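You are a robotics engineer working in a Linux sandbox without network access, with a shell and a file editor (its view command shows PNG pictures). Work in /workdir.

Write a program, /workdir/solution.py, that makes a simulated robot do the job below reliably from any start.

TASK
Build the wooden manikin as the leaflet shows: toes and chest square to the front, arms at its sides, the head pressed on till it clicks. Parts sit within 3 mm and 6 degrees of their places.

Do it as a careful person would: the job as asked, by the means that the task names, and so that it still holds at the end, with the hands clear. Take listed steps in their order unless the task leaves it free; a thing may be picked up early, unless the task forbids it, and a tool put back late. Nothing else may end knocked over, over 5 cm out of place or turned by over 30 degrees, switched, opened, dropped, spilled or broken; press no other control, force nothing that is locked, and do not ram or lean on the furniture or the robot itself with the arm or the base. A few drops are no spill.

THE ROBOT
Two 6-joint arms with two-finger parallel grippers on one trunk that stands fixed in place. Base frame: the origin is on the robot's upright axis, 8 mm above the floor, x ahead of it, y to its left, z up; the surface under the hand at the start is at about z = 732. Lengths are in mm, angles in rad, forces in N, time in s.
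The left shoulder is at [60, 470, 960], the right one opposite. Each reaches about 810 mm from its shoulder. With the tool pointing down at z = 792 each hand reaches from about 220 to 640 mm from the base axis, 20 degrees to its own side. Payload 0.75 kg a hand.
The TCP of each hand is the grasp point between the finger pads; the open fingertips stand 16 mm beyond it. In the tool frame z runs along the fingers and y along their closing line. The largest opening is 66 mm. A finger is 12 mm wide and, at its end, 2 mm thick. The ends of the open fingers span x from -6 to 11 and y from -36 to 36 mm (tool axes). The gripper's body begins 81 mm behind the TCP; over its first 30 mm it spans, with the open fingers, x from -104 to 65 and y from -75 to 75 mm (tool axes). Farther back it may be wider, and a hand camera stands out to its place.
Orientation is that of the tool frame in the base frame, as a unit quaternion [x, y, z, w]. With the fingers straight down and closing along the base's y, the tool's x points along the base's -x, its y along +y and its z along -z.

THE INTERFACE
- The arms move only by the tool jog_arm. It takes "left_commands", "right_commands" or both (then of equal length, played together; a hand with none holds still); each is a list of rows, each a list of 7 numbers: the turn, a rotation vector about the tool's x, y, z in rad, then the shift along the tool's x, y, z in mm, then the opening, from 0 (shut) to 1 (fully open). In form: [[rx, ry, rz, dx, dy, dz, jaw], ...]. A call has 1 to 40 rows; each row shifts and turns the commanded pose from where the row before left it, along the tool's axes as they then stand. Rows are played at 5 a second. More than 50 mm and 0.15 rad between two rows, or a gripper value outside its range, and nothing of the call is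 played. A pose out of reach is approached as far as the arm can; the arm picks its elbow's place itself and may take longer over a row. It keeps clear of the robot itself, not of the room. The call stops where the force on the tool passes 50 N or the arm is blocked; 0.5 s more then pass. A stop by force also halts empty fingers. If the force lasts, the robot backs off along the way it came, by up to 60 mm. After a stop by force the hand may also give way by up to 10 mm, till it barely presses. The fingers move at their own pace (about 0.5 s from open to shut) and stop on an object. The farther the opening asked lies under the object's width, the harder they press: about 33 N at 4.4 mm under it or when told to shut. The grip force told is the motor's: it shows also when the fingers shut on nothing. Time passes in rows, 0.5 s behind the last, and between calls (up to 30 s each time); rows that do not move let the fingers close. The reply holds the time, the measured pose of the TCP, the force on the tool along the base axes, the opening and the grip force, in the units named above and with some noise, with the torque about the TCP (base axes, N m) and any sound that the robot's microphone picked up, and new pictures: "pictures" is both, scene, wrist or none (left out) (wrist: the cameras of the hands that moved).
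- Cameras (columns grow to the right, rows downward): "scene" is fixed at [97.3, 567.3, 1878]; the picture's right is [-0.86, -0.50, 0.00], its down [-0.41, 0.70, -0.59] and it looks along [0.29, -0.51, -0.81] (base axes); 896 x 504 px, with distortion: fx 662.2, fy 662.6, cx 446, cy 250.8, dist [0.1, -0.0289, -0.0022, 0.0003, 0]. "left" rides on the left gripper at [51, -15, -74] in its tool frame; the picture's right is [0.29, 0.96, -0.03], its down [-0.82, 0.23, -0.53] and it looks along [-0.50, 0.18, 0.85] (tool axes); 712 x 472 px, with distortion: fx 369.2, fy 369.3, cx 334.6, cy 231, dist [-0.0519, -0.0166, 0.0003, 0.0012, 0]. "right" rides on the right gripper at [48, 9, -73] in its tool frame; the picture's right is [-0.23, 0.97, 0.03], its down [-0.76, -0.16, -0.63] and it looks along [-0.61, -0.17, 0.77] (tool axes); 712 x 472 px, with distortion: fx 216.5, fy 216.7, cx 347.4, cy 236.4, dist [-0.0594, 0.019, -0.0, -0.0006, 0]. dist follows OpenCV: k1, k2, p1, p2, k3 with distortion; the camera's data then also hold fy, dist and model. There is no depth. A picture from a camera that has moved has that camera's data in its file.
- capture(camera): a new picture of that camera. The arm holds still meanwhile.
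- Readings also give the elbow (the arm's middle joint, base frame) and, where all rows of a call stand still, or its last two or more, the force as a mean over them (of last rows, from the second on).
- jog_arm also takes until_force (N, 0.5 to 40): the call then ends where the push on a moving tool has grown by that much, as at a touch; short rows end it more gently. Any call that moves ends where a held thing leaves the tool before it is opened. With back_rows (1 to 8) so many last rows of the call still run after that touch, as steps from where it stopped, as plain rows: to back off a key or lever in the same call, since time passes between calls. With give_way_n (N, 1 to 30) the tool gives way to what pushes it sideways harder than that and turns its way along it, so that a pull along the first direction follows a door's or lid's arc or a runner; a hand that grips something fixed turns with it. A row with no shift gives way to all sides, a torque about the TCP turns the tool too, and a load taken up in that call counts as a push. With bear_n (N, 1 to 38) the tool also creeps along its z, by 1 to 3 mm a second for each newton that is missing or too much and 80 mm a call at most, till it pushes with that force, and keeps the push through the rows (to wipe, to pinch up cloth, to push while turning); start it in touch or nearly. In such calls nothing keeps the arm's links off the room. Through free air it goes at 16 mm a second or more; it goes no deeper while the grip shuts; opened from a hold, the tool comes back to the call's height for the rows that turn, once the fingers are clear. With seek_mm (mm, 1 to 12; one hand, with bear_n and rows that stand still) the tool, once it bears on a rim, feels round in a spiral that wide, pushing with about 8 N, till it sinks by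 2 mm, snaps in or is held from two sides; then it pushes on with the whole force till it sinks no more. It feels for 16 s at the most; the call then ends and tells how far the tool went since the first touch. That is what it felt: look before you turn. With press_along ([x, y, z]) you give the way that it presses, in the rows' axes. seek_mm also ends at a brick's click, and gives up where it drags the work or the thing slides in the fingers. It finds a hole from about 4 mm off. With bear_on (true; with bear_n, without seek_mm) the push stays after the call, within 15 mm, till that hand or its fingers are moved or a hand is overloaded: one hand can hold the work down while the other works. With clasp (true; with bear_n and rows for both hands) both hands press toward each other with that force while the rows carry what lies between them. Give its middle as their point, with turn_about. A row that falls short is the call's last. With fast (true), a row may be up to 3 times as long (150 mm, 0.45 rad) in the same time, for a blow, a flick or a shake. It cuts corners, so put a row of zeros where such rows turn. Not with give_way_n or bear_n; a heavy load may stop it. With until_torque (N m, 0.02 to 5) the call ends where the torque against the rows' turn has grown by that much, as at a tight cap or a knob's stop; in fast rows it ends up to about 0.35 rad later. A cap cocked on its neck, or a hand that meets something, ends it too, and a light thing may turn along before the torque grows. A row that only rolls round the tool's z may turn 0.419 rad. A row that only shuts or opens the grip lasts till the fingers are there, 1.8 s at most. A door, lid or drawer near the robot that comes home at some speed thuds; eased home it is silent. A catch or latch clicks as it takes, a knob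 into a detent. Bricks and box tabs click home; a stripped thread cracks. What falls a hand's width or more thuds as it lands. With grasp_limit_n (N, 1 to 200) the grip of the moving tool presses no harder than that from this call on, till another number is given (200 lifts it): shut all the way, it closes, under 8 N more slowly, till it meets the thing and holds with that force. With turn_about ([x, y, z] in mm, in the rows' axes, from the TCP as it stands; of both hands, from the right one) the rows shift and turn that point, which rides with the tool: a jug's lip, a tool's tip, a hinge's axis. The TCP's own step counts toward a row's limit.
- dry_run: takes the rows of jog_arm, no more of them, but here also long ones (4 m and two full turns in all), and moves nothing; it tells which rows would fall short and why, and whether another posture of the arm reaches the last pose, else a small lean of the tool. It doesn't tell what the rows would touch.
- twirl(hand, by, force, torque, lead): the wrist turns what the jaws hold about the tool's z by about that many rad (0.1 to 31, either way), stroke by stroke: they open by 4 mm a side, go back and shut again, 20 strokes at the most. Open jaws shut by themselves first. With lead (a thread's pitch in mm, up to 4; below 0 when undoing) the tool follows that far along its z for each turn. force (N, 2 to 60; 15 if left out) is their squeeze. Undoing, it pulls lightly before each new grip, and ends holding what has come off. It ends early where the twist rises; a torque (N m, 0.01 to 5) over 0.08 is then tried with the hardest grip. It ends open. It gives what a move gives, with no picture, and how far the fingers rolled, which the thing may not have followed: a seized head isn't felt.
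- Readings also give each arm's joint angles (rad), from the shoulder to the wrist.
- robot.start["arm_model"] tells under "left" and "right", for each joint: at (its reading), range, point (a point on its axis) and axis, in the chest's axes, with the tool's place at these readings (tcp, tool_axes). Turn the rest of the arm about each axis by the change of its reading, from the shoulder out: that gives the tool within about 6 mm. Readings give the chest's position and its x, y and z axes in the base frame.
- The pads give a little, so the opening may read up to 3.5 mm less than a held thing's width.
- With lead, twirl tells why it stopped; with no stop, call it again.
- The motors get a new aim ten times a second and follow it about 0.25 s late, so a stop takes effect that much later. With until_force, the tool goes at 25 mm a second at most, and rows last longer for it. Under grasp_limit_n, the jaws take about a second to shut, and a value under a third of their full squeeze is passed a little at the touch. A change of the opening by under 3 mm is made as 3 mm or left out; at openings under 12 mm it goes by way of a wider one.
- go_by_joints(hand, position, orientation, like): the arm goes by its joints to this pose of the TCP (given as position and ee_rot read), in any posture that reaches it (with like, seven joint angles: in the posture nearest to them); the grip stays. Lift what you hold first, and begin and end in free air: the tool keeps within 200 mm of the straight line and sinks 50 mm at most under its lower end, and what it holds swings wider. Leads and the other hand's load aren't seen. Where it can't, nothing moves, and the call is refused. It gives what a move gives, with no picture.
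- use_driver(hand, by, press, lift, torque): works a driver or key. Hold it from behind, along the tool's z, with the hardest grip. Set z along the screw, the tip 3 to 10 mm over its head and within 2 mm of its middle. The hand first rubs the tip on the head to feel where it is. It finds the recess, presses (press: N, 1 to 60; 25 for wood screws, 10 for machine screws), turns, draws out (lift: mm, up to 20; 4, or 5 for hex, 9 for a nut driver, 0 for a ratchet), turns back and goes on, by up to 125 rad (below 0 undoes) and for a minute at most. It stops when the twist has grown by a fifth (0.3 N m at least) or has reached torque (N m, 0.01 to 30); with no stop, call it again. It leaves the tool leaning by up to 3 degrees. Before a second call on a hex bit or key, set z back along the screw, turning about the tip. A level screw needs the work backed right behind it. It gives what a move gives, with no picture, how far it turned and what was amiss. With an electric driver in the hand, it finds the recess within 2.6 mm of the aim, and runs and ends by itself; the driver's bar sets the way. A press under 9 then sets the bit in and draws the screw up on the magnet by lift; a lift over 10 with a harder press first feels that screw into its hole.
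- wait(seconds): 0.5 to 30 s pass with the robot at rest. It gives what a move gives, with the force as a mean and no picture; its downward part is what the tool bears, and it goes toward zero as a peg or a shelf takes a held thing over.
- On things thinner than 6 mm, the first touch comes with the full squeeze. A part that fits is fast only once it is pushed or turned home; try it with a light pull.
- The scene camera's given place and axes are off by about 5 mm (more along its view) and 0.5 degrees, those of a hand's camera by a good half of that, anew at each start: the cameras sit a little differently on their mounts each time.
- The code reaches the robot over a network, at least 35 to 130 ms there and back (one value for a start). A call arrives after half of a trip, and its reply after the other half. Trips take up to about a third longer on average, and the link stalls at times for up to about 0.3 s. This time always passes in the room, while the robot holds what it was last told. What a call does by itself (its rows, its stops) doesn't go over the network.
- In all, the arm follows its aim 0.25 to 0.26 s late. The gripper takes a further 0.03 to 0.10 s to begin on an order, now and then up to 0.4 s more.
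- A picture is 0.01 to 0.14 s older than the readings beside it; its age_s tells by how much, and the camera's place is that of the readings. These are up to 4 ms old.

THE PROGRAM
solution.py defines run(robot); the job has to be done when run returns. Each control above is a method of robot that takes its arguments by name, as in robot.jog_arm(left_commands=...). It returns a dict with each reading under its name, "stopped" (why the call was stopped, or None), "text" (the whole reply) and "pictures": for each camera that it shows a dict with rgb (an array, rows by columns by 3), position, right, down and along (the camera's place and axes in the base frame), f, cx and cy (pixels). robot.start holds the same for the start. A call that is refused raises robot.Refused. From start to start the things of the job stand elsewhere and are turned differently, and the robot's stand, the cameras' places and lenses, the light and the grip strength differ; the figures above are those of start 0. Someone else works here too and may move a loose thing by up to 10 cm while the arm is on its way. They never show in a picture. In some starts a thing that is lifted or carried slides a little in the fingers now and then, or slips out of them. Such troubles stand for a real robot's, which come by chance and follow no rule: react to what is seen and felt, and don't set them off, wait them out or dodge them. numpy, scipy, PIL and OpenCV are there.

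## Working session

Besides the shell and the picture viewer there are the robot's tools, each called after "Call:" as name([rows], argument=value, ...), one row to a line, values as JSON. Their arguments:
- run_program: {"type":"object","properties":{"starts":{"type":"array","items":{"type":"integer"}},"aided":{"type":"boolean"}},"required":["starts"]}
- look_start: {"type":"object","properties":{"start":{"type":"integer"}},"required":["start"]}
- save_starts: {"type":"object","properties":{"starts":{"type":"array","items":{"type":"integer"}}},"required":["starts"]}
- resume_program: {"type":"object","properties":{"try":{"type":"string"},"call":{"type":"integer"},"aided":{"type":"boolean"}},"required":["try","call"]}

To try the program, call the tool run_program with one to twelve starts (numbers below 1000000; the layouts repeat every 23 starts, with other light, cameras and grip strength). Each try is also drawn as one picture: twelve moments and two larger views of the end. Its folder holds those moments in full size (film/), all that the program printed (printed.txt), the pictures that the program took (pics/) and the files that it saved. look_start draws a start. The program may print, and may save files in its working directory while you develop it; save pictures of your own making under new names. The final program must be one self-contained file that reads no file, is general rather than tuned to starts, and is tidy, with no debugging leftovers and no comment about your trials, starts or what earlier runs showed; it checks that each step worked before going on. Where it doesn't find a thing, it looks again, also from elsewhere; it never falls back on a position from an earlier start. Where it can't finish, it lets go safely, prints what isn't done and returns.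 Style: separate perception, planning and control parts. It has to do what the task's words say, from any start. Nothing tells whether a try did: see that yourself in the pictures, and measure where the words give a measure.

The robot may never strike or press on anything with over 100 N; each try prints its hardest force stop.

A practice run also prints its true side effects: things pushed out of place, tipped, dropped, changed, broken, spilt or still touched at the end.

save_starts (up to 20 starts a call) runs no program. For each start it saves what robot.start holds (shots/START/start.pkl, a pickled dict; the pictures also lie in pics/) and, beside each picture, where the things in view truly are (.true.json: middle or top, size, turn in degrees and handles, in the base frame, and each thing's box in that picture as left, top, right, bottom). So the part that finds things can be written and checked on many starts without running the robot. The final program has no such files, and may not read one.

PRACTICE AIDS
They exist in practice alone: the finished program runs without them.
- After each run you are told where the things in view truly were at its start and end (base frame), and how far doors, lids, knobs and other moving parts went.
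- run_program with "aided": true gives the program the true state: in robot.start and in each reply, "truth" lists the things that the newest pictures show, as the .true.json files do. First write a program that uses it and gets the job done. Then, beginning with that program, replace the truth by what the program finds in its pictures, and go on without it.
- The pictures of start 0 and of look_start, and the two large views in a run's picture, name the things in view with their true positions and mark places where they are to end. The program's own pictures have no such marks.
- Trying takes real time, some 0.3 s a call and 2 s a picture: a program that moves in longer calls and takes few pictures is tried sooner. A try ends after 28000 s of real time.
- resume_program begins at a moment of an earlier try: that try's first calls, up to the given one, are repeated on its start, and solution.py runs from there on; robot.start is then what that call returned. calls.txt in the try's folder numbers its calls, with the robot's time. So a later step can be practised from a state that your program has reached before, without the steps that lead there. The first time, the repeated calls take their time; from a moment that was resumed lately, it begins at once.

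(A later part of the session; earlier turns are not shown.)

```bash
cd /workdir; cat src/52_handling.py
```

```text
# ======================================================================================
# Control: handling parts
# ======================================================================================

SEEN = 0.4      # the least support at which a thing counts as seen


def require_seen(*things):
    for thing in things:
        if thing.support < SEEN:
            raise Trouble(f"the {thing.name} is not seen where it should be")


def reach(rig, move, within):
    """Brings an open hand round a part, looking on the way whether it and its neighbours are still in place."""
    scene, arm, part = rig.scene, move.arm, move.part
    giver, planned = rig.other(arm), part.pose @ move.hold
    views = rig.look_at(arm, part, (planned @ arm.mount)[:3, 3], 1)
    arm.set_jaw(move.width + PLAY)
    rig.go(arm, arm.chain.solve(planned @ shift(-UP * APPROACH)))
    views.append(rig.look(arm))
    fit({part: doubt(0.1, 0.1, 2, 2) if giver.held else resting_doubt(part, scene.board)}, views, scene.things)
    require_seen(part)
    for thing in [scene.plinth, *scene.loose]:
        if length(thing.middle - part.middle) < 200 and is_gone(thing, views, scene.things):
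            raise Trouble(f"the {thing.name} is no longer where it was")
    if length((part.pose @ move.hold - planned)[:3, 3]) > 6:
        raise Trouble(f"the {part.name} is not quite where it was")
    for back in (30, 14):
        arm.slide(part.pose @ move.hold @ shift(-UP * back))
    views.append(rig.look(arm))
    if is_gone(part, views[-1:], scene.things):
        raise Trouble(f"the {part.name} is no longer before the fingers")
    fit({part: doubt(0.02, 0.05, 1, 1)}, views, scene.things, (2.5,))
    goal = part.pose @ move.hold
    arm.slide(goal @ shift(-UP * 2), 2.0)
    arm.settle(goal, PAD, goal[:3, 1], within, tries=7)


def squeeze_for(move):
    if move.part.name in ("plinth", "head"):
        return FULL_FORCE
    return GRIP_FORCE if move.width < (WIDE + 4) * move.part.scale else 2 * LIGHT_FORCE


def grasp(rig, move, force=None):
    arm, part, giver = move.arm, move.part, rig.other(move.arm)
    reach(rig, move, (0.9, 0.7, 0.02))
    arm.set_jaw(0, force or squeeze_for(move))
    if not max(0.6 * move.width - 3, 0.8) < arm.width < move.width + 4:
        raise Trouble(f"the fingers closed to {arm.width:.0f} mm on the {part.name}, which is {move.width:.0f} mm wide")
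    arm.held = part
    if giver.held:
        let_go(giver)
        rig.rest(giver)


def lift(arm, height, pin):
    """Lifts the held part, off a pin of the given length.

    There it is first set upright and then raised bit by bit, since a leaning bore binds.
    """
    part, start = arm.held, arm.held.pose
    if pin:
        start = shift(part.middle) @ pose_of(swing(start[:3, 2], UP)) @ shift(-part.middle) @ start
        arm.settle(start @ arm.hold, inverse(arm.hold)[:3, 3], within=(0.8, 2.0, 0.025), tries=3)
    for _ in range(12):
        if (risen := (part.pose - start)[2, 3]) < pin - 6:
            arm.slide(shift(UP * (risen + 4)) @ start @ arm.hold, 2.0)
    if risen >= pin - 6:
        arm.slide(shift(UP * height) @ start @ arm.hold)
    if (part.pose - start)[2, 3] < pin + 6:
        arm.relax()
        let_go(arm)
        raise Trouble(f"the {part.name} does not come free")


def let_go(arm):
    arm.held = None
    arm.set_jaw(arm.width + PLAY + 1.5)
    arm.slide(arm.pose @ shift(-UP * APPROACH))


def twist_arm(rig, move, turn):
    """Turns a hanging arm on its pin by rolling the wrist alone, which leaves the rest of the figure still."""
    arm, part = move.arm, move.part
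    reach(rig, move, (0.9, 0.15, 0.03))
    arm.set_jaw(0, LIGHT_FORCE)
    arm.roll(turn / arm.pose[2, 2])
    part.pose = turned_by(part.pose, turn)
    let_go(arm)


def set_astride(rig, move):
    """Sets the fingers of a free hand down on the crown of the head."""
    arm, head = move.arm, move.part
    over_crown = shift(-head.at(0, 0, CROWN)[:3, 3]) @ head.pose @ move.hold
    reach(rig, move, (2.0, 2.0, 0.05))
    arm.set_jaw(ASTRIDE)
    for depth in (CROWN_GAP - 2, CROWN_GAP + 0.5):
        goal = shift(head.at(0, 0, CROWN)[:3, 3] - UP * depth) @ over_crown
        arm.slide(goal, 2.0)
        arm.settle(goal, PAD, within=(0.7, 2.0, 0.02), tries=5)


def bear_down(rig, shares, spot):
    """Has arms push down on a spot, each with its share of a force that grows till there is a click.

    As the load makes them stray sideways, they all lean the other way.
    """
    starts, lean = {arm: arm.pose for arm in shares}, np.zeros(3)
    for force, arm in itertools.product(range(4, 57, 4), shares):
        point = apply(inverse(starts[arm]), spot)
        arm.push_down(shift(lean) @ starts[arm], point, force * shares[arm])
        strayed = apply(arm.pose, point) - spot
        lean[:2] -= 0.9 * strayed[:2] / len(shares)
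        if rig.clicked or arm.force[2] > 40 or length(strayed[:2]) > 7 or strayed[2] < -18:
            break


def press_head(rig, head, seat):
    """Presses the head home. Pads may not bear that force, so a hand that holds it mainly keeps it upright."""
    move = plan_press(rig.scene, head, rig.arms)
    shares = {arm: 1.0 for arm in rig.arms if arm.held}
    if move.cost < np.inf:
        set_astride(rig, move)
        shares = {move.arm: 1.0, **dict.fromkeys(shares, 0.15)}
    with contextlib.suppress(Trouble):
        bear_down(rig, shares, head.at(0, 0, CROWN)[:3, 3])
    for arm in reversed(shares):
        arm.relax()
    if move.cost < np.inf:
        move.arm.slide(shift(UP * 2 * CROWN_GAP) @ move.arm.pose)
        move.arm.slide(move.arm.pose @ shift(-UP * APPROACH))
        rig.rest(move.arm)
    if rig.clicked:
        head.pose = seat.nearest(head)


def locate_held(rig, arm, views):
    """Finds a held part in the views; it may have slid, or swung about the line between the pads."""
    part, hold, things = arm.held, arm.hold, rig.scene.things
    fit({part: doubt(0.06, 0.12, 1.5, 1.5)}, views, things)
    for count, sideways in ((40, 0.0), (120, 0.25)):
        if part.support < 0.55:
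            slips = [nudged(shift(PAD), twist) @ shift(-PAD)
                     for twist in rig.chance.standard_t(3, (count, 6)) * [sideways, 0.3, sideways, 3, 8 * sideways, 3]]
            fit_from([part.pose, *(arm.pose @ slips @ inverse(hold))], part, doubt(0.15, 0.3, 2, 2), views, things)
    require_seen(part)


def locate_on_seat(scene, part, seat, views):
    """Measures a part against the pin that it is to sit on."""
    owner, doubts = seat.owner, {part: doubt(0.03, 0.06, 1.5, 1.5)}
    if seat.step:
        plinth = replace(scene.plinth, pose=shift(scene.plinth.pose[:3, 3]) @ spin(heading(scene.plinth.pose)))
        fit({plinth: doubt(0, 0.012, 2, 0.5)}, views, [one for one in scene.things if one is not scene.plinth], play=0.7)
        if plinth.support > SEEN:
            scene.shift_figure(plinth.pose)
        doubts[owner] = doubt(0.006, 0.003, 1, 0.5) if owner is scene.plinth else doubt(0.015, 0.05, 1.5, 0.7)
    fit(doubts, views, scene.things, (4.0, 1.8), 0.7)
    require_seen(*doubts)


def locate_figure(scene, views):
    """Measures all built parts at once; any of them may have turned far on its pin.

    An arm's turn shows in where its limb is against its ball, and just as much against its pin.
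    """
    doubts = {thing: doubt(0.02, 0.1 if thing.name == "arm" else 0.05, 1.5, 1) for thing in scene.figure}
    fit(doubts, views, scene.things, (5.0, 3.0), 0.7)
    for step, part in scene.built.items():
        if step.name in ("shin", "chest", "arm"):
            fit_from([part.pose, *seat_for(scene, step).perches(step.name, 20)], part, doubt(0.03, 0.15, 1.5, 1),
                     best_views(views, part.middle, 6), scene.things)
    fit(doubts, views, scene.things, (3.0, 1.8, 1.8), 0.7)
    require_seen(scene.plinth)
    for step, part in scene.built.items():
        if step.name == "arm":
            pin_aside = apply(inverse(part.pose), seat_for(scene, step).frame(7.0)[:3, 3])[1]
            part.pose = turned_by(part.pose, -0.04 * np.clip(pin_aside, -1, 1))


def lower(arm, seat, height):
    """Leads the held part down to a height over its seat; tells whether it got there unhindered."""
    part, behind = arm.held, 0.0
    for _ in range(30):
        now = seat.offset(part).height
        if now < height + 0.7 or behind > 4.5:
            break
        aim = max(height, now - (3.5 if abs(now - seat.rise) < 9 else 18))
        arm.slide(seat.nearest(part, aim) @ arm.hold, 2.0)
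        behind = 0.8 * behind + max(seat.offset(part).height - aim - 0.2 * (now - aim), 0) + 0.5 * (aim == height)
    return seat.offset(part).height < height + 2.5


def lead_to(arm, pose):
    """Brings the held part to a pose near by, with most care for the mouth of its bore."""
    goal = pose @ arm.hold
    if length(twist_between(arm.pose, goal) * np.repeat([40, 1], 3)) > 2:
        arm.slide(goal, 2.0)
    arm.settle(goal, inverse(arm.hold)[:3, 3], within=(0.5, 1.5, 0.01))


def aim_at_seat(arm, seat, height):
    lead_to(arm, seat.nearest(arm.held, height))


def measure_held(rig, arm, seat):
    part = arm.held
    views = rig.watch(arm, part, [part.pose[:3, 3] + UP * z for z in (2, -3, -14)] if seat.rise else ())
    locate_held(rig, arm, views)
    locate_on_seat(rig.scene, part, seat, views)
    return seat.offset(part)


def has_slipped(rig, arm):
    """Whether the hand's own camera shows the held part elsewhere than it is thought to be."""
    part, twin = arm.held, replace(arm.held)
    fit({twin: doubt(0.03, 0.03, 1, 1)}, [rig.look(arm)], [one for one in rig.scene.things if one is not part])
    return twin.support < SEEN or length((twin.pose - part.pose)[:3, 3]) > 2


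def thread(rig, arm, seat):
    """Brings the held part from over a pin onto it, and down to just over its seat."""
    for _ in range(7):
        offset = measure_held(rig, arm, seat)
        if seat.holds(arm.held):
            if offset.height < seat.halt + 5:
                return
        elif offset.height < seat.rise + 3:
            arm.slide(shift(UP * (seat.rise + 10 - offset.height)) @ arm.pose)
            continue
        elif offset.aside > 6 or offset.tilt > 0.1 or abs(offset.turn) > 0.2:
            aim_at_seat(arm, seat, max(offset.height, seat.rise + 10))
            continue
        else:
            aim_at_seat(arm, seat, seat.rise + 3)
        if lower(arm, seat, seat.halt) and not has_slipped(rig, arm):
            return
    raise Trouble(f"the {arm.held.name} does not go onto its pin")


def set_down(rig, arm, seat):
    """Sets the held part, which is just over its seat, straight and down, and lets go of it."""
    part = arm.held
    if seat.step == HEAD:
        press_head(rig, part, seat)
        if seat.offset(part).height > seat.rise - 5:
            raise Trouble("the head does not go down")
    else:
        with contextlib.suppress(Trouble):
            if abs(seat.offset(part).turn) > 1 * DEG or not seat.rise:
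                aim_at_seat(arm, seat, min(seat.offset(part).height, seat.halt))
            lower(arm, seat, 0.0)
    if part.name == "arm" and seat.rise:
        part.pose = seat.nearest(part) @ HANGING
    let_go(arm)


def reseat(rig, move):
    """Takes hold of a part that is on its pin, turns it about its bore till it is square, and sets it down.

    Its turn as measured before the grip counts as much as that measured between the fingers.
    """
    arm, part, seat = move.arm, move.part, move.seat
    before = seat.offset(part).turn
    grasp(rig, move, LIGHT_FORCE)
    turn = measure_held(rig, arm, seat).turn
    turn += np.clip(before - turn, -0.1, 0.1) / 2
    part.pose = turned_by(part.pose, turn - seat.offset(part).turn)
    lead_to(arm, turned_by(part.pose, -turn))
    if seat.offset(part).height > 2:
        lower(arm, seat, 0.0)
    let_go(arm)


def put(rig, arm, seat, tool):
    """Carries the held part to a seat, at which the tool will be about in the given pose."""
    rig.go(arm, arm.chain.solve(shift(UP * (seat.rise + HOVER)) @ tool))
    if seat.rise:
        arm.slide(shift(UP * (seat.rise + 12)) @ tool)
        thread(rig, arm, seat)
    else:
        measure_held(rig, arm, seat)
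    set_down(rig, arm, seat)


def lay_aside(rig, arm):
    """Puts the held part down on the board as it is, without looking at it."""
    rig.rest(rig.other(arm), arm)
    delivery = plan_delivery(arm, rig.room(arm), waiting_seats(rig.scene, arm.held, [lowered(arm)], rig.chance))
    if not delivery:
        raise Trouble(f"there is no place to put the {arm.held.name}")
    seat, tool = delivery
    rig.go(arm, arm.chain.solve(shift(UP * HOVER) @ tool))
    lower(arm, seat, 1.0)
    let_go(arm)


def withdraw(rig, arm):
    """Takes a hand clear of the work: straight up with a part, or else opened and back along its fingers."""
    if not arm.held and arm.jaw == 0:
        arm.set_jaw(arm.width + PLAY)
    for _ in range(6 if arm.held else 2):
        if rig.room(arm).arm_gaps(arm, arm.q, arm.front).min() >= 10:
            break
        if arm.held:
            lift(arm, 30.0, 0.0)
        else:
            arm.slide(arm.pose @ shift(-UP * APPROACH / 2))
```

```bash
cd /workdir; cat src/60_job.py src/dev.py
```

```text
# ======================================================================================
# The job
# ======================================================================================

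# The turns that need no correction while the figure is being built, and once it is whole.
SQUARE_AT_FIRST = {"shin": 3.2 * DEG, "chest": 2.0 * DEG, "arm": 15 * DEG}
SQUARE_AT_LAST = {"shin": 3.8 * DEG, "chest": 2.8 * DEG, "arm": 2.7 * DEG}
INSPECTIONS = (2, len(STEPS))   # the numbers of parts at which the figure is looked over
PATIENCE = 12                   # troubles before a step is given up


class Job:
    """Decides from what is known about the scene what is to be done next."""

    def __init__(self, robot):
        self.rig, self.scene = Rig(robot), None
        self.goals = []             # the seats towards which the part in hand is on its way
        self.stale = False          # things may have moved unseen
        self.inspected = False      # the figure was found in order and has not been touched since
        self.corrections, self.troubles = Counter(), Counter()

    def explore(self):
        """Calibrates the arms and finds all things, with more views as long as that fails.

        Once it is known where things stand, views from low down make the calibration finer.
        """
        rig, views = self.rig, []
        for arm in rig.arms:
            arm.anchor(rest_posture(arm))
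        for tries_left in (2, 1, 0):
            views += rig.overview(3 if views else 5)
            try:
                self.make_sense(views, [])
                break
            except Trouble:
                if not tries_left:
                    raise
        self.make_sense(views, rig.side_views(14))

    def make_sense(self, views, side_views):
        """Sets up the arms' calibration and the scene, in a frame in which the board is level."""
        rig = self.rig
        mounts, marks = calibrate(views + side_views, {arm.side: arm.chain for arm in rig.arms})
        board = find_board(Survey(views))
        level = shift(board.pose[:3, 3]) @ spin(heading(board.pose)) @ inverse(board.pose)
        board.pose, marks = level @ board.pose, apply(level, marks)
        for arm in rig.arms:
            arm.chain.foot, arm.mount = level @ arm.chain.foot, mounts[arm.side]
        for view in views:
            view.pose, view.tool = level @ view.pose, level @ view.tool
        survey = Survey(views)
        scene = Scene(board, find_plinth(survey, board), find_leaflet(marks, board))
        scene.loose = self.scene.loose if self.scene else []
        self.scene = rig.scene = scene
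        self.find_loose(survey)
        scene.clutter = find_clutter(survey, board, scene.things[1:], marks)

    def find_loose(self, survey):
        """Checks where the loose parts were thought to be, and searches for those that are not there."""
        scene = self.scene
        for part in scene.loose:
            fit({part: resting_doubt(part, scene.board)}, best_views(survey.views, part.middle, 10), scene.things)
        scene.loose = [part for part in scene.loose if part.support > 0.55]
        known = scene.things[2:]
        names = list((Counter(step.name for step in STEPS) - Counter(part.name for part in known)).elements())
        pins = [("arm", seat) for seat in post_seats(scene)] + [(seat.step.name, seat) for seat in open_seats(scene)]
        perched = [Thing(name, scene.board.scale, pose, 0.7) for name, seat in pins if name in names for pose in seat.perches(name, 12)]
        if names:
            scene.loose += find_parts(survey, scene.board, scene.plinth, names, known, perched)
        for seat in open_seats(scene):
            for part in scene.loose:
                if part.name == seat.step.name and seat.holds(part, ROUGH):
                    scene.build(seat.step, part)

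    def take_stock(self):
        """Looks the whole scene over again, and finds what has moved."""
        scene = self.scene
        self.rig.rest(*self.rig.arms)
        survey = Survey(self.rig.overview(3))
        fit({scene.board: doubt(0, 0.03, 8)}, survey.views, reaches=(20.0, 10.0, 2.9))
        riders = [replace(part, pose=inverse(scene.plinth.pose) @ part.pose) for part in scene.built.values()]
        scene.shift_figure(find_plinth(survey, scene.board, riders).pose)
        self.find_loose(survey)
        self.stale = self.inspected = False

    def plan(self, parts, seats):
        """The next move for one of like parts; the hardest one goes first and has the choice of seats."""
        rig, scene, self.goals = self.rig, self.scene, seats
        for scene.cramped in (False, True):
            moves = [plan_move(scene, part, seats, rig.rooms(part), rig.chance) for part in parts]
            move = max(moves, key=lambda move: move.cost if move.cost < NO_WAY_YET else -move.cost)
            if NO_WAY_YET <= move.cost < np.inf:
                self.goals = stepping_stones(scene, move.part, seats, rig.rooms(move.part), rig.chance) or seats
                move = plan_move(scene, move.part, self.goals, rig.rooms(move.part), rig.chance)
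            if move.cost < np.inf:
                return move
        if (move := plan_odd_grip(parts[0], rig.rooms(parts[0]), rig.chance)).cost < np.inf:
            return move
        for other in sorted(scene.loose, key=lambda one: length(one.middle - parts[0].middle)):
            if other not in parts and length(other.middle - parts[0].middle) < 160:
                move = plan_clearing(scene, other, rig.rooms(other), parts[0], rig.chance)
                if move.cost < np.inf:
                    self.goals = [move.seat]
                    return move
        raise Trouble(f"no hand can take the {parts[0].name}")

    def fetch(self, parts, seats):
        if not parts:
            raise Trouble(f"the {seats[0].step.name} is not found")
        self.rig.rest(*self.rig.arms)
        move = self.plan(parts, seats)
        move.part.fetched += 1
        if move.part.fetched > 2 * PATIENCE:
            raise Trouble(f"the {move.part.name} gets no nearer to its place")
        grasp(self.rig, move)
        lift(move.arm, move.lift, sum(post.rise for post in post_seats(self.scene) if post.holds(move.part, ROUGH)))
        self.deliver(move.arm, [move.seat] if move.seat else [])

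    def deliver(self, arm, planned):
        """Brings a held part to its planned seat, else to another goal, the other hand or a waiting place."""
        rig, scene, part = self.rig, self.scene, arm.held
        rig.rest(rig.other(arm))
        if has_slipped(rig, arm):
            locate_held(rig, arm, rig.watch(arm, part))
        room = rig.room(arm)
        delivery = plan_delivery(arm, room, planned) or plan_delivery(arm, room, self.goals)
        if not delivery and self.hand_over(arm):
            return
        delivery = delivery or plan_delivery(arm, room, waiting_seats(scene, part, resting_poses(part.name, part.scale), rig.chance))
        if not delivery:
            raise Trouble(f"the {part.name} cannot be put anywhere with this grip")
        seat, tool = delivery
        self.inspected &= not seat.step
        put(rig, arm, seat, tool)
        locate_on_seat(scene, part, seat, rig.watch(arm, part))
        if seat.step:
            if not seat.holds(part):
                raise Trouble(f"the {part.name} is not on its pin")
            scene.build(seat.step, part)
            while self.needs_correction(seat.step):
                self.correct(seat.step)

    def hand_over(self, giver):
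        """Passes the held part to the other hand, if that hand can then seat it; tells whether it did."""
        rig, part, taker = self.rig, giver.held, self.rig.other(giver)
        room = Room(self.scene.obstacles(part), self.scene.floor)
        targets = seat_stations({taker: room.beside(giver, rest_posture(giver), FULL_OPENING)}, grips_for(part.name, part.scale), self.goals)
        cost, posture = plan_meeting(room, giver, giver.hold, giver.width, targets, 1.5)
        if cost < np.inf:
            rig.go(giver, posture)
            locate_held(rig, giver, rig.watch(giver, part))
            move = best_move(part, part_stations({taker: rig.room(taker, part)}, part, 0.0), targets)
            if move.cost < np.inf:
                grasp(rig, move)
        return taker.held is part

    def sits_well(self, step):
        offset = seat_for(self.scene, step).offset(self.scene.built[step])
        if step == HEAD:
            return self.rig.clicked or offset.height < 2
        limits = SQUARE_AT_LAST if HEAD in self.scene.built else SQUARE_AT_FIRST
        return abs(offset.turn) < limits.get(step.name, np.pi) + 0.25 * DEG * self.corrections[step] and offset.height < 2.5

    def needs_correction(self, step):
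        return not self.sits_well(step) and self.corrections[step] < 8

    def correct(self, step):
        """Presses the head on, or sets a part square; for an arm, two ways to do that take turns."""
        rig, part, seat = self.rig, self.scene.built[step], seat_for(self.scene, step)
        offset = seat.offset(part)
        twisting = step.name == "arm" and offset.height < 2.5 and abs(offset.turn) < 0.2 and self.corrections[step] % 2 == 0
        self.corrections[step] += 1
        rig.rest(*rig.arms)
        if step == HEAD:
            self.inspected = False
            press_head(rig, part, seat)
        elif twisting and (move := plan_twist(part, rig.rooms(part))).cost < np.inf:
            self.inspected = False
            twist_arm(rig, move, -offset.turn)
        elif (move := plan_turn(part, seat, rig.rooms(part))).cost < np.inf:
            self.inspected = False
            reseat(rig, move)
            if HEAD not in self.scene.built:
                locate_on_seat(self.scene, part, seat, rig.watch(move.arm, part))

    def inspect(self):
        """Measures the figure from all round, and corrects what does not sit well."""
        rig, scene = self.rig, self.scene
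        rig.rest(*rig.arms)
        targets = 2 * [scene.plinth.at(0, -20, 30)[:3, 3], *(part.middle for part in scene.figure if part.name == "arm")]
        views = rig.tour(targets, (0.4, 1.6), (60, 130), Room(scene.obstacles(), scene.floor))
        locate_figure(scene, views)
        for step, part in list(scene.built.items()):
            if step.name in ("arm", "head") and is_gone(part, views, scene.things):
                del scene.built[step]
                raise Trouble(f"the {part.name} is no longer on the figure")
        self.inspected = True
        for step in filter(self.needs_correction, list(scene.built)):
            self.correct(step)
            if step == CHEST and not self.inspected:
                break

    def advance(self):
        """Does the next thing that is due; tells whether there was one."""
        rig, scene = self.rig, self.scene
        if not scene:
            self.explore()
        elif holders := [arm for arm in rig.arms if arm.held]:
            self.deliver(holders[0], [])
        elif self.stale:
            self.take_stock()
        elif not scene.built and not stands_firm(scene, 25.0 if self.troubles[0] < 3 else 3.0):
            self.fetch([scene.plinth], [plinth_seat(scene)])
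        elif not self.inspected and len(scene.built) in INSPECTIONS:
            self.inspect()
        elif seats := open_seats(scene):
            self.fetch([part for part in scene.loose if part.name == seats[0].step.name], seats)
        else:
            return False
        return True

    def recover(self, for_good):
        """Frees the hands after a trouble. A part stays in hand unless it has given trouble there before."""
        rig, scene = self.rig, self.scene
        rig.call("wait", seconds=1.5)
        for arm in sorted(rig.arms, key=lambda one: one.held is not None):
            part = arm.held
            if part and (arm.width < 1.5 or part in scene.built.values() or part.name == "head" and rig.clicked):
                arm.held, scene.loose = None, [one for one in scene.loose if one is not part]
            withdraw(rig, arm)
            if arm.held:
                self.troubles[part] += 1
                if for_good or self.troubles[part] > 1:
                    lay_aside(rig, arm)
        self.stale = not any(arm.held for arm in rig.arms)

    def undone(self):
        """What is not done, in words."""
        built = self.scene.built if self.scene else {}
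        return ([f"{step.name} not in place" for step in STEPS if step not in built]
                + [f"{step.name} not straight" for step in built if not self.sits_well(step)]
                + ["the head has not clicked"] * (not self.rig.clicked))

    def work(self):
        going = True
        while going:
            try:
                going = self.advance()
            except Trouble as trouble:
                print("trouble:", trouble)
                if not self.scene:
                    return
                self.troubles[len(self.scene.built)] += 1
                going, self.stale = self.troubles[len(self.scene.built)] < PATIENCE, True
                with contextlib.suppress(Trouble):
                    self.recover(for_good=not going)
        for arm in self.rig.arms:
            with contextlib.suppress(Trouble):
                self.rig.rest(arm)


def run(robot):
    job = Job(robot)
    job.work()
    undone = job.undone()
    print("not done: " + "; ".join(undone) if undone else "done: the manikin is built and its head has clicked")




import pickle,time,sys,types,os,glob,traceback
np.set_printoptions(precision=2,suppress=True,linewidth=170)
_m=types.ModuleType('lib');sys.modules['lib']=_m
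for _k,_v in list(globals().items()):
    if isinstance(_v,type) and _v.__module__==Thing.__module__ and _k!='Thing' or _k in('Grips','Offset'): _v.__module__='lib'
    setattr(_m,_k,_v) if not _k.startswith('__') else None
Thing.__module__='lib'
class D: calls=0;t0=time.time();log=open('log.txt','w');n=0;quiet=0;trace=open('trace.pkl','wb');job=None;reply=None
def log(*a,show=False):
    t=f'{D.calls:4d} '+' '.join(f'{x:.2f}' if isinstance(x,float) else str(x) for x in a);D.log.write(t+'\n');D.log.flush()
    if show: print(t)
Rig.__getstate__=lambda s:{k:v for k,v in s.__dict__.items() if k!='robot'}
View.__getstate__=lambda s:{**{k:v for k,v in s.__dict__.items() if k not in('other_hand','lens_table','rgb')},'png':cv2.imencode('.png',s.rgb)[1],'oh':[(p,[o.corners for o in so],m) for p,so,m in s.other_hand]}
def _scs(s,d):
    s.__dict__.update(d)
    if 'fixed' in d and 'leaflet' not in d:
        m=over_board(s.board,s.fixed,3);s.leaflet=s.fixed[~m];s.fittings=apply(inverse(s.board.pose),s.fixed[m])
Scene.__setstate__=_scs
def wrapf(owner,name,before=None,after=None):
    f=owner[name] if isinstance(owner,dict) else getattr(owner,name)
    def g(*a,**k):
        c=before(*a,**k) if before else None
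        r=f(*a,**k)
        if after: after(r,c,*a,**k)
        return r
    owner.__setitem__(name,g) if isinstance(owner,dict) else setattr(owner,name,g)
G=globals()
def _call(r,c,rig,name,**k):
    D.calls+=1
    if 'time_s' in r:
        D.reply=r;a=rig.arms['right_commands' in k or k.get('hand')=='right'];f=sys._getframe(2);st=[]
        while f: st.append(f.f_code.co_name);f=f.f_back
        pickle.dump((D.calls,r['time_s'],time.time()-D.t0,[s for s in st if s!='g'][:7],a.side,a.q,a.aim,a.way,a.force,r[a.side+'_wrist_torque'],a.width,a.pose),D.trace);D.trace.flush()
    for l in r['text'].splitlines():
        if any(w in l.lower() for w in('sound','heard','click','thud')): log('SOUND',l,show=True)
    if time.time()-D.t0>4800: raise TimeoutError
    if r.get('stopped'): log('STOP',r['stopped'],show=True)
wrapf(Rig,'call',after=_call)
def _fit0(doubts,views,others=(),reaches=None,play=0): return [t.pose for t in doubts]
def _fit(r,c,doubts,views,others=(),reaches=None,play=0):
    caller=sys._getframe(2).f_code.co_name
    if caller in('fit_from','find_parts','find_board','find_plinth','find_loose'): return
    D.n+=1
    log('  fit',D.n,caller,''.join(v.side[0] for v in views),*[f'{t.name} s{t.support:.2f} n{t.in_sight} r{(twist_between(p,t.pose)[:3]/DEG).round(1)} d{twist_between(p,t.pose)[3:].round(1)}' for t,p in zip(doubts,c)])
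    for v in views:
        if not hasattr(v,'id'): v.id=f'v{D.n}_{views.index(v)}.pkl';pickle.dump(v,open(v.id,'wb'))
    pickle.dump((doubts,c,[v.id for v in views],list(others),reaches),open(f'fit{D.n}.pkl','wb'))
wrapf(G,'fit',_fit0,_fit)
def _ff(r,c,poses,t,*a):
    if len(poses)>1 or (t.support<.45 and t.in_sight>40): log('  fit_from',len(poses),t.name,t.support,t.in_sight)
wrapf(G,'fit_from',after=_ff)
def so(o): return f'h{o.height:.1f} a{o.aside:.1f} turn{o.turn/DEG:.1f} tilt{o.tilt/DEG:.1f}'
wrapf(G,'measure_held',after=lambda r,c,rig,arm,seat:log(' measured',so(r),'rise',float(seat.rise)))
wrapf(G,'lower',after=lambda r,c,arm,seat,h:log(' lowered',r,so(seat.offset(arm.held)),arm.force))
wrapf(G,'aim_at_seat',after=lambda r,c,arm,seat,h:log(' aimed',so(seat.offset(arm.held))))
wrapf(G,'grasp',lambda rig,m,*x:log('GRASP',m.part.name,m.arm.side,f'cost {m.cost:.1f} w{m.width:.1f} at',m.part.middle.round(),'dir',(m.part.pose@m.hold)[:3,2],'->',m.seat and(m.seat.step or m.seat.point)),lambda r,c,rig,m,*x:log(' closed',m.arm.width,'err',twist_between(m.hold,m.arm.hold)[3:]))
def true_turns():
    if 'truth' not in D.job.rig.robot.start: return ''
    T=D.job.rig.call('capture',camera='scene')['truth'];T=T['things'] if isinstance(T,dict) else T
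    P=[t for t in T if 'plinth' in t['name']]
    if not P: return 'TRUE ?'
    P=P[0];F=inverse(shift(P['centre'])@spin(P['yaw']*DEG));o=[]
    for t in T:
        n=t['name'].replace('manikin ','').split()[0]
        if n in('shin','chest','arm') and 'centre' in t:
            c=apply(F,np.array(t['centre']))
            if length(c[:2])<45: o.append(f"{n}{'' if n=='chest' else '+' if c[0]>0 else '-'} {wrap(t['yaw']-P['yaw'],180):.0f}")
    return 'TRUE '+', '.join(sorted(o))
wrapf(Scene,'build',after=lambda r,c,sc,st,p:log('PLACED',st.name,st.side,so(seat_for(sc,st).offset(p)),f'{time.time()-D.t0:.0f}s',true_turns() if st.name in('shin','chest','arm','head') else ''))
def turns(j): return ', '.join(sorted(f"{st.name}{['','+','-'][st.side]} {seat_for(j.scene,st).offset(p).turn/DEG:.1f}" for st,p in j.scene.built.items() if st.name in SQUARE_AT_LAST))
wrapf(Job,'correct',lambda j,st:log('CORRECT',st.name,st.side,so(seat_for(j.scene,st).offset(j.scene.built[st])),true_turns()))
wrapf(Job,'inspect',after=lambda r,c,j:log('INSPECTED',j.inspected,turns(j),true_turns(),show=j.inspected))
wrapf(G,'twist_arm',lambda rig,m,t:log('TWIST',m.arm.side,float(t/DEG),f'cost {m.cost:.1f} dir',m.hold[:3,2],m.hold[:3,1]))
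wrapf(G,'reach',after=lambda r,c,rig,m,w:w[1]<.3 and log(' reached',apply(inverse(m.part.pose)@m.arm.pose,np.array([4.,0,8]))-apply(m.hold,np.array([4.,0,8]))))
def _ck(r,c,job):
    pickle.dump(job,open(f'ck{D.calls}.pkl','wb'));log('CHECKPOINT',D.reply.get('time_s'),f'{time.time()-D.t0:.0f}s cpu {time.process_time():.0f}s')
    if not os.path.exists('scene.pkl'): pickle.dump(job,open('scene.pkl','wb'))
wrapf(Job,'advance',after=_ck)
def _fm(r,c,job,survey):
    pickle.dump((job,survey.views),open(f'survey{D.calls}.pkl','wb'));log('FOUND',*[f'{p.name}{p.support:.2f}' for p in job.scene.loose])
wrapf(Job,'find_loose',after=_fm)
wrapf(Job,'recover',lambda j,**k:log('TROUBLE',sys.exc_info()[1],*[f.name for f in traceback.extract_tb(sys.exc_info()[2]) if f.name!='g'][2:]))
PATIENCE=5
_init=Job.__init__
def _jinit(self,robot):
    D.job=self
    if robot.start['time_s']>1:
        path=open('/workdir/tmp/resume.txt').read().strip();j=pickle.load(open(path,'rb'));self.__dict__.update(goals=[],inspected=False,troubles=Counter());self.__dict__.update(j.__dict__);self.rig.robot=robot;self.rig.__dict__.setdefault('clicked',False)
        D.calls=int(os.path.basename(path)[2:-4])
    else: _init(self,robot)
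Job.__init__=_jinit
_run=run
def run(robot):
    try: _run(robot)
    except Exception as e: log('EXC',repr(e),*[f'{f.name}:{f.lineno}' for f in traceback.extract_tb(e.__traceback__) if f.name!='g'][2:],show=True)
    log('END',f'{time.time()-D.t0:.0f}s',show=True)

wrapf(G,'set_astride',lambda rig,m:log('PRESS',m.arm.side,f'cost {m.cost:.1f} dir',(m.part.pose@m.hold)[:3,2],'other',rig.other(m.arm).pose[:3,2]),lambda r,c,rig,m:log(' astride',apply(inverse(m.arm.pose),m.part.at(0,0,CROWN)[:3,3]),m.arm.force))
wrapf(Arm,'push_down',after=lambda r,c,a,s,p,f:log(' push',a.side[0],float(f),a.width,a.force.round(),(apply(a.pose,p)-apply(s,p)).round(1)))
```

```bash
cd /workdir; cat src/34_finding.py
```

```text
# ======================================================================================
# Perception: finding the things
# ======================================================================================

WORK_X, WORK_Y, WORK_Z = (180.0, 800.0), (-520.0, 360.0), (700.0, 800.0)


def map_points(step, height=0.0, x=WORK_X, y=WORK_Y):
    return np.stack(np.meshgrid(np.arange(*x, step), np.arange(*y, step), [height], indexing="ij"), axis=-1)[:, :, 0]


def quantile(stack, share, least=3):
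    """A quantile over the first axis that skips NaN; it is NaN where too few values are left."""
    stack = np.sort(stack, axis=0)
    count = np.isfinite(stack).sum(axis=0)
    value = np.take_along_axis(stack, np.round(share * np.maximum(count - 1, 0)).astype(int)[None], axis=0)[0]
    return np.where(count >= least, value, np.nan)


def best_views(views, point, count):
    """The views that show a point largest, from directions that differ."""
    left = [view for view in views if view.shows(view.project(point), 25) and not hidden(view.eye, point[None], view.hands)[0]]
    chosen = []

    def merit(view):
        apart = min([angle_between(view.eye - point, other.eye - point) for other in chosen], default=1.0)
        return min(apart, 0.5) * view.f / length(view.eye - point)

    while left and len(chosen) < count:
        chosen.append(max(left, key=merit))
        left.remove(chosen[-1])
    return chosen


def tones(rgb):
    """Brightness, warmth and pinkness, as logarithms."""
    red, green, blue = np.moveaxis(np.log(rgb.astype(np.float32) + 8), -1, 0)
    return np.stack([(red + green + blue) / 3, red - blue, red + blue - 2 * green], axis=-1)


class Survey:
    """Views of the work area from all sides, with their colours matched to one another."""

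    def __init__(self, views):
        self.views = views
        self.clear = {view: self.clear_of_robot(view) for view in views}
        self.casts = dict.fromkeys(views, 0.0)
        stack = self.tones_at(map_points(8.0, np.mean(WORK_Z)), views)
        gaps = (stack - quantile(stack, 0.5)).reshape(len(views), -1, 3)
        self.casts = dict(zip(views, np.nan_to_num(quantile(gaps.swapaxes(0, 1), 0.5))))

    @staticmethod
    def clear_of_robot(view):
        robot = cv2.morphologyEx((view.rgb.max(axis=2) < 45).astype(np.uint8), cv2.MORPH_OPEN, np.ones((9, 9)))
        for finger in fingers(round(view.width)):
            pixels = view.project(apply(view.tool, coarse_skin(finger)))
            cv2.fillConvexPoly(robot, cv2.convexHull(pixels[length(pixels) < 1500].astype(np.int32)), 1)
        return 1 - cv2.dilate(robot, np.ones((7, 7)))

    def gather(self, view, image, points):
        """What an image made from a view holds at a grid of points; NaN where the view can't tell."""
        pixels = view.project(points.astype(np.float32))
        values = sample(image, pixels).astype(np.float32)
        values[~view.shows(pixels) | (sample(self.clear[view], pixels) == 0)] = np.nan
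        return values

    def tones_at(self, points, views):
        return np.array([tones(self.gather(view, cv2.blur(view.rgb, (3, 3)), points)) - self.casts[view] for view in views])

    def top_view(self, points):
        return quantile(self.tones_at(points, self.views), 0.5)


def find_board(survey):
    """The board is a warm rectangle on the grey table, sharpest at its true height."""
    def rectangle(height, yaws, scales):
        warmth = np.nan_to_num(survey.top_view(map_points(4.0, height))[..., 1])
        warmth = np.clip(warmth, *np.quantile(warmth, [0.3, 0.95])).astype(np.float32)
        found = []
        for yaw in yaws:
            points = apply(shift([np.mean(WORK_X), np.mean(WORK_Y), height]) @ spin(yaw),
                           map_points(4.0, 0, (-520, 520), (-400, 400)))
            upright = sample(warmth, (points[..., 1::-1] - [WORK_Y[0], WORK_X[0]]) / 4)
            for scale in scales:
                size = 2 * np.round(np.array(BOARD[1::-1]) * scale / 4 - 0.5).astype(int) + 1
                inner, whole, outer = (cv2.boxFilter(upright, -1, tuple(size + grow), normalize=False) for grow in (-4, 0, 4))
                contrast = (whole - inner) / (size.sum() - 4) - (outer - whole) / (size.sum() + 4)
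                contrast = contrast[60:-60, 35:-35]
                found.append((contrast.max(), yaw, scale, points[60:-60, 35:-35].reshape(-1, 3)[contrast.argmax()]))
        return max(found, key=lambda entry: entry[0])

    scales = np.arange(0.88, 1.13, 0.016)
    _, yaw, _, _ = rectangle(np.mean(WORK_Z), np.arange(-np.pi, 0, 2 * DEG), scales[::3])
    _, yaw, scale, top = max((rectangle(height, yaw + np.arange(-2, 3) * DEG, scales) for height in np.arange(*WORK_Z, 7.0)),
                             key=lambda entry: entry[0])
    ways = [Thing("board", scale, shift(top - UP * BOARD[2] * scale) @ spin(yaw + turn)) for turn in (0, np.pi)]
    for board in ways:
        fit({board: doubt(0.005, 0.01, 3, 4, 0.015)}, survey.views, reaches=(10.0, 2.9))
    board = max(ways, key=lambda one: one.support)
    if board.support < 0.35:
        raise Trouble("the board is not seen")
    return board


def dark_discs(survey, board):
    """The likeliest places of a disc of the plinth's size that is darker and redder than the board."""
    points = map_points(3.0, board.at(0, 0, 20)[2, 3])
    wood = np.nanmedian(survey.top_view(apply(board.at(0, 0, BOARD[2]), map_points(8.0, 0, (-200, 200), (-100, 100)))), axis=(0, 1))
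    gap = np.nan_to_num(survey.top_view(points) - wood)
    odd = (np.clip(length(gap * [1, 2, 3]) / 0.3, 0, 1) * (gap[..., 1] > -0.12)).astype(np.float32)
    radii = length(map_points(3.0, 0, (-93, 94), (-93, 94))) / (62 * board.scale)
    inside, ring = (radii > 0.7) & (radii < 1.05), (radii > 1.05) & (radii < 1.33)
    score = cv2.filter2D(odd, -1, inside / inside.sum() - ring / ring.sum())
    peaks = score == ndimage.maximum_filter(score, 7)
    return points[peaks][np.argsort(-score[peaks])[:5]]


def find_plinth(survey, board, riders=()):
    """The plinth is the dark disc whose white label marks the front.

    The riders are the parts that are built on it, with their poses in its frame.
    """
    scale, turns = board.scale, full_turn(120)
    patch = map_points(3.0, HEIGHT["plinth"], (-19.5, 20), (-46.5, -36)).reshape(-1, 3) * scale
    for place in dark_discs(survey, board):
        views = best_views(survey.views, place, 16)
        disc = Thing("disc", scale, shift(place - 12 * scale * UP))
        fit({disc: doubt(0.08, 0, 3, 4)}, views, reaches=(10.0, 5.0, 2.5))
        whiteness = np.nan_to_num(survey.top_view(apply(disc.pose @ spin(turns), patch)) @ [1, -1, 0]).mean(axis=1)
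        plinth = Thing("plinth", scale, disc.pose @ spin(turns[whiteness.argmax()]))
        fit({plinth: doubt(0.02, 0.05, 1, 1)}, views, [replace(part, pose=plinth.pose @ part.pose) for part in riders])
        if plinth.support > 0.45:
            return plinth
    raise Trouble("the plinth is not seen")


def over_board(board, points, margin=0.0):
    return np.all(np.abs(apply(inverse(board.pose), points)[..., :2]) < np.multiply(BOARD[:2], board.scale) + margin, axis=-1)


def over_plinth(plinth, points, margin=0.0):
    return length((points - plinth.middle)[..., :2]) < 62 * plinth.scale + margin


def on_ground(board, plinth, points):
    """The places on the table, the board or the plinth that lie straight under or over points."""
    height = np.select([over_plinth(plinth, points), over_board(board, points)],
                       [plinth.at(0, 0, HEIGHT["plinth"])[2, 3], board.at(0, 0, BOARD[2])[2, 3]], board.pose[2, 3])
    return np.concatenate([points[..., :2], height[..., None]], axis=-1)


def woodiness(survey, board, plinth, points):
    """For a grid of points, from 0 to 1: do nearly all views show a part's pale wood there?"""
    samples = on_ground(board, plinth, apply(board.pose, map_points(8.0, 0, (-310, 310), (-190, 190))))
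    regions = [~over_board(board, samples, 10) & ~over_plinth(plinth, samples, 10),
               over_board(board, samples, -10) & ~over_plinth(plinth, samples, 10), over_plinth(plinth, samples, -10)]
    seen = survey.tones_at(samples, survey.views).transpose(1, 2, 0, 3)
    grounds = np.array([quantile(seen[region], 0.5, 30) for region in regions]).swapaxes(0, 1)
    votes = []
    for view, (table, wood, dark) in zip(survey.views, np.where(np.isnan(grounds), quantile(grounds, 0.5, 1), grounds)):
        tone = survey.tones_at(points, [view])[0]
        behind = view.eye + (points - view.eye) * (plinth.middle[2] - 8 - view.eye[2]) / (points[..., 2:] - view.eye[2])
        warm = 1.5 * (tone[..., 1] - table[1]) / (wood[1] - table[1]) - 0.3
        unlike_board = length(np.maximum((tone - wood - [0.2, 0, 0]) / [0.15, 0.12, -0.1], 0)) - 0.2
        unlike_plinth = (tone - dark) @ [4, 0, -6] - 1
        unlike = np.select([over_plinth(plinth, behind, 8), over_board(board, behind, 8)], [unlike_plinth, unlike_board], 1)
        votes.append(np.clip(np.minimum(warm, unlike), 0, 1).astype(np.float32))
    return np.nan_to_num(quantile(np.array(votes), 0.25))


def guess_parts(survey, board, plinth, names):
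    """Places and attitudes in which the named parts would fill the space that looks like wood."""
    step = 2.5
    columns = on_ground(board, plinth, map_points(step))
    occupied = np.maximum(*(woodiness(survey, board, plinth, columns + UP * z) for z in (6, 16))) > 0.4
    occupied &= over_board(board, columns, 130)
    near = ndimage.binary_dilation(occupied, iterations=3)
    space = np.zeros((*near.shape, 34), np.float32)
    origin = np.array([WORK_X[0], WORK_Y[0], board.pose[2, 3]])
    cells = columns[near][:, None] * [1, 1, 0] + np.outer(origin[2] + step * np.arange(33), UP)
    space[near, :-1] = woodiness(survey, board, plinth, cells) * (cells[..., 2] > columns[near][:, 2:] - 1)
    guesses, chance = [], np.random.default_rng(0)
    for name in names:
        shape = kit_shape(name, board.scale)
        inside, around = shape.filling, shape.layer(3.0, 12.0, 4.0)
        weight = 8 * len(around) / len(inside)
        probes = np.concatenate([chance.choice(inside, 150), chance.choice(around, 400)])
        for rest in resting_poses(name, board.scale):
            poses = spin(full_turn(1 if name in ROUND_PARTS and abs(rest[2, 2]) > 0.99 else 24)) @ rest
            overlap = np.zeros((len(poses), *near.shape))
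            for row, pose in zip(overlap, poses):
                offsets = apply(pose, probes)
                values = space.take(np.round((columns[occupied] - origin) / step).astype(int) @ space.strides // 4
                                    + np.round(offsets / step).astype(int)[:, None] @ space.strides // 4, mode="clip")
                row[occupied] = values[:150].mean(axis=0) / (1 + weight * (values * (offsets[:, 2:] > 3))[150:].mean(axis=0))
            best = overlap.max(axis=0)
            for i, j in np.argwhere((best == ndimage.maximum_filter(best, 11)) & (best > 0.25)):
                guesses.append(Thing(name, board.scale, shift(columns[i, j]) @ poses[overlap[:, i, j].argmax()], best[i, j]))
    return sorted(guesses, key=lambda guess: -guess.support)


def resting_doubt(part, board):
    """A part that reaches over the board's edge may lean; one that lies may have rolled."""
    corners = over_board(board, apply(part.pose, part.shape.corners))
    if abs(part.pose[2, 2]) > 0.98:
        return doubt(0.03, 0.2, 2.5, 1.0)
    return doubt(0.2, 0.2, 2.5, 1.2 if corners.all() or not corners.any() else 3.5)


def count_of(name, things):
    return sum(thing.name == name for thing in things)


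def overlapping(one, other):
    return length(one.middle - other.middle) < 130 and any(
        np.mean(b.shape.distance(apply(inverse(b.pose) @ a.pose, a.shape.filling)) < 0) > 0.1 for a, b in ((one, other), (other, one)))


def find_parts(survey, board, plinth, names, known, perched):
    """Finds as many as it can of the named parts, apart from the things that are known already.

    Parts may rest anywhere, or sit on a pin as one of the perched guesses does. Where an outline
    fits only poorly, it tries again from turned and shifted guesses.
    """
    seeds = guess_parts(survey, board, plinth, sorted(set(names)))
    places, fullness = np.reshape([seed.middle for seed in seeds], (-1, 3)), np.array([seed.support for seed in seeds])
    seeds = [seed for seed in seeds if seed.support > max(0.35, 0.62 * fullness[length(places - seed.middle) < 30].max())]
    seeds += perched
    merit, found, chance = {}, [], np.random.default_rng(0)
    for attempt in range(4):
        sure = [part for part in found if part.support > 0.55]
        guesses = [seed for seed in seeds if count_of(seed.name, sure) < names.count(seed.name)
                   and not any(overlapping(seed, thing) for thing in sure + known)]
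        if attempt and guesses:
            odds = np.array([seed.support for seed in guesses]) ** 4
            guesses = chance.choice(guesses, 60, p=odds / odds.sum())
        for seed in guesses:
            guess = replace(seed)
            guess.adjust(doubt(0, np.pi, 6, 0) * chance.uniform(-1, 1, 7) * (attempt > 0))
            fit({guess: resting_doubt(guess, board)}, best_views(survey.views, guess.middle, 8), [board, plinth])
            merit[guess] = guess.support + 0.15 * seed.support
        found = []
        for guess in sorted(merit, key=merit.get, reverse=True):
            if (guess.support > 0.4 and count_of(guess.name, found) < names.count(guess.name)
                    and not any(overlapping(guess, thing) for thing in found + known)):
                found.append(guess)
    for part in found:
        fit({part: resting_doubt(part, board)}, best_views(survey.views, part.middle, 14), [board, plinth, *found, *known], (2.5,))
    return found


def find_leaflet(marks, board):
    """Points on the leaflet: the slanting plane beside the board that holds the most landmarks."""
    table = board.pose[2, 3]
    marks = marks[~over_board(board, marks, 10) & over_board(board, marks, 350) & (marks[:, 2] > table + 10)]
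    if len(marks) < 20:
        return np.zeros((0, 3))
    a, b, c = np.random.default_rng(0).choice(marks, (3, 500))
    normals = unit(np.cross(b - a, c - a))
    close = np.abs(marks @ normals.T - np.sum(normals * a, axis=1)) < 5
    sheet = marks[close[:, np.argmax(close.sum(axis=0) * (length(normals[:, :2]) > 0.5))]]
    middle = sheet.mean(axis=0)
    normal = np.linalg.svd(sheet - middle, full_matrices=False)[2][2]
    across = unit(np.cross(UP, normal))
    frame = pose_of(np.array([across, np.cross(normal, across), normal]).T, middle)
    flat = apply(inverse(frame), sheet)
    (left, low, _), (right, high, _) = flat.min(axis=0), flat.max(axis=0)
    points = apply(frame, map_points(8.0, 0, (left - 45, right + 50), (low - 60, high + 50)).reshape(-1, 3))
    return points[points[:, 2] > table]


def find_clutter(survey, board, things, marks):
    """Points on top of whatever else lies beside the board.

    The first set covers all that is unlike the table, shadows too; the second only what is plain.
    """
    points = map_points(4.0, board.pose[2, 3] + 20)
    stack = survey.tones_at(points, survey.views)
    table = np.nanmedian(stack[:, over_board(board, points, 90) & ~over_board(board, points, 10)], axis=(0, 1))
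    odd = np.nan_to_num(quantile(length((stack - table) / [0.2, 0.12, 0.12]), 0.5), nan=np.inf)
    kit = cKDTree(np.concatenate([apply(one.pose, one.shape.skin) for one in things])[:, :2])

    def elsewhere(places):
        return ~over_board(board, places, 25) & (apply(inverse(board.pose), places)[..., 1] > -110) & (kit.query(places[..., :2])[0] > 40)

    wide, plain = (ndimage.binary_opening((odd > level) & elsewhere(points)) for level in (0.9, 4.0))
    peaks = thinned(marks[elsewhere(marks) & (np.abs(marks[:, 2] - points[0, 0, 2] - 75) < 35)], 25.0)
    peaks = (peaks[:, None] + map_points(10.0, 0, (-20, 21), (-20, 21)).reshape(-1, 3)).reshape(-1, 3)
    return (np.concatenate([thinned(points[ndimage.binary_dilation(wide, iterations=3)], 8.0) + 48 * UP, peaks]),
            thinned(points[ndimage.binary_erosion(plain, iterations=4)], 8.0) + 38 * UP)


class Scene:
    """What is known to be where."""

    def __init__(self, board, plinth, leaflet):
        self.board, self.plinth, self.leaflet, self.loose, self.built = board, plinth, leaflet, [], {}
        self.clutter, self.cramped = np.zeros((2, 0, 3)), False
        rim = loop([(x * BOARD[0], y * BOARD[1], BOARD[2]) for x, y in ((1, 1), (-1, 1), (-1, -1), (1, -1))], 125)[:, 0]
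        pins = KIT["board"][1:] + [solid for places, low, high in ((PEGS, 10, 21), (POSTS, POST_SEAT, POST_TOP))
                                   for place in places for solid in pin(low, high, *place)]
        self.fittings = np.concatenate([rim] + [solid.skin(3.0) for solid in pins]) * board.scale

    @property
    def figure(self):
        return [self.plinth, *self.built.values()]

    @property
    def things(self):
        return [self.board, *self.figure, *self.loose]

    def floor(self, points):
        return self.board.pose[2, 3] + over_board(self.board, points, 2) * BOARD[2] * self.board.scale

    def obstacles(self, without=None):
        return np.concatenate([self.leaflet, apply(self.board.pose, self.fittings), self.clutter[int(self.cramped)]]
                              + [apply(one.pose, one.shape.skin) for one in self.figure + self.loose if one is not without])

    def build(self, step, part):
        self.built[step], self.loose = part, [one for one in self.loose if one is not part]

    def shift_figure(self, pose):
        move = pose @ inverse(self.plinth.pose)
        for thing in self.figure:
            thing.pose = move @ thing.pose
```

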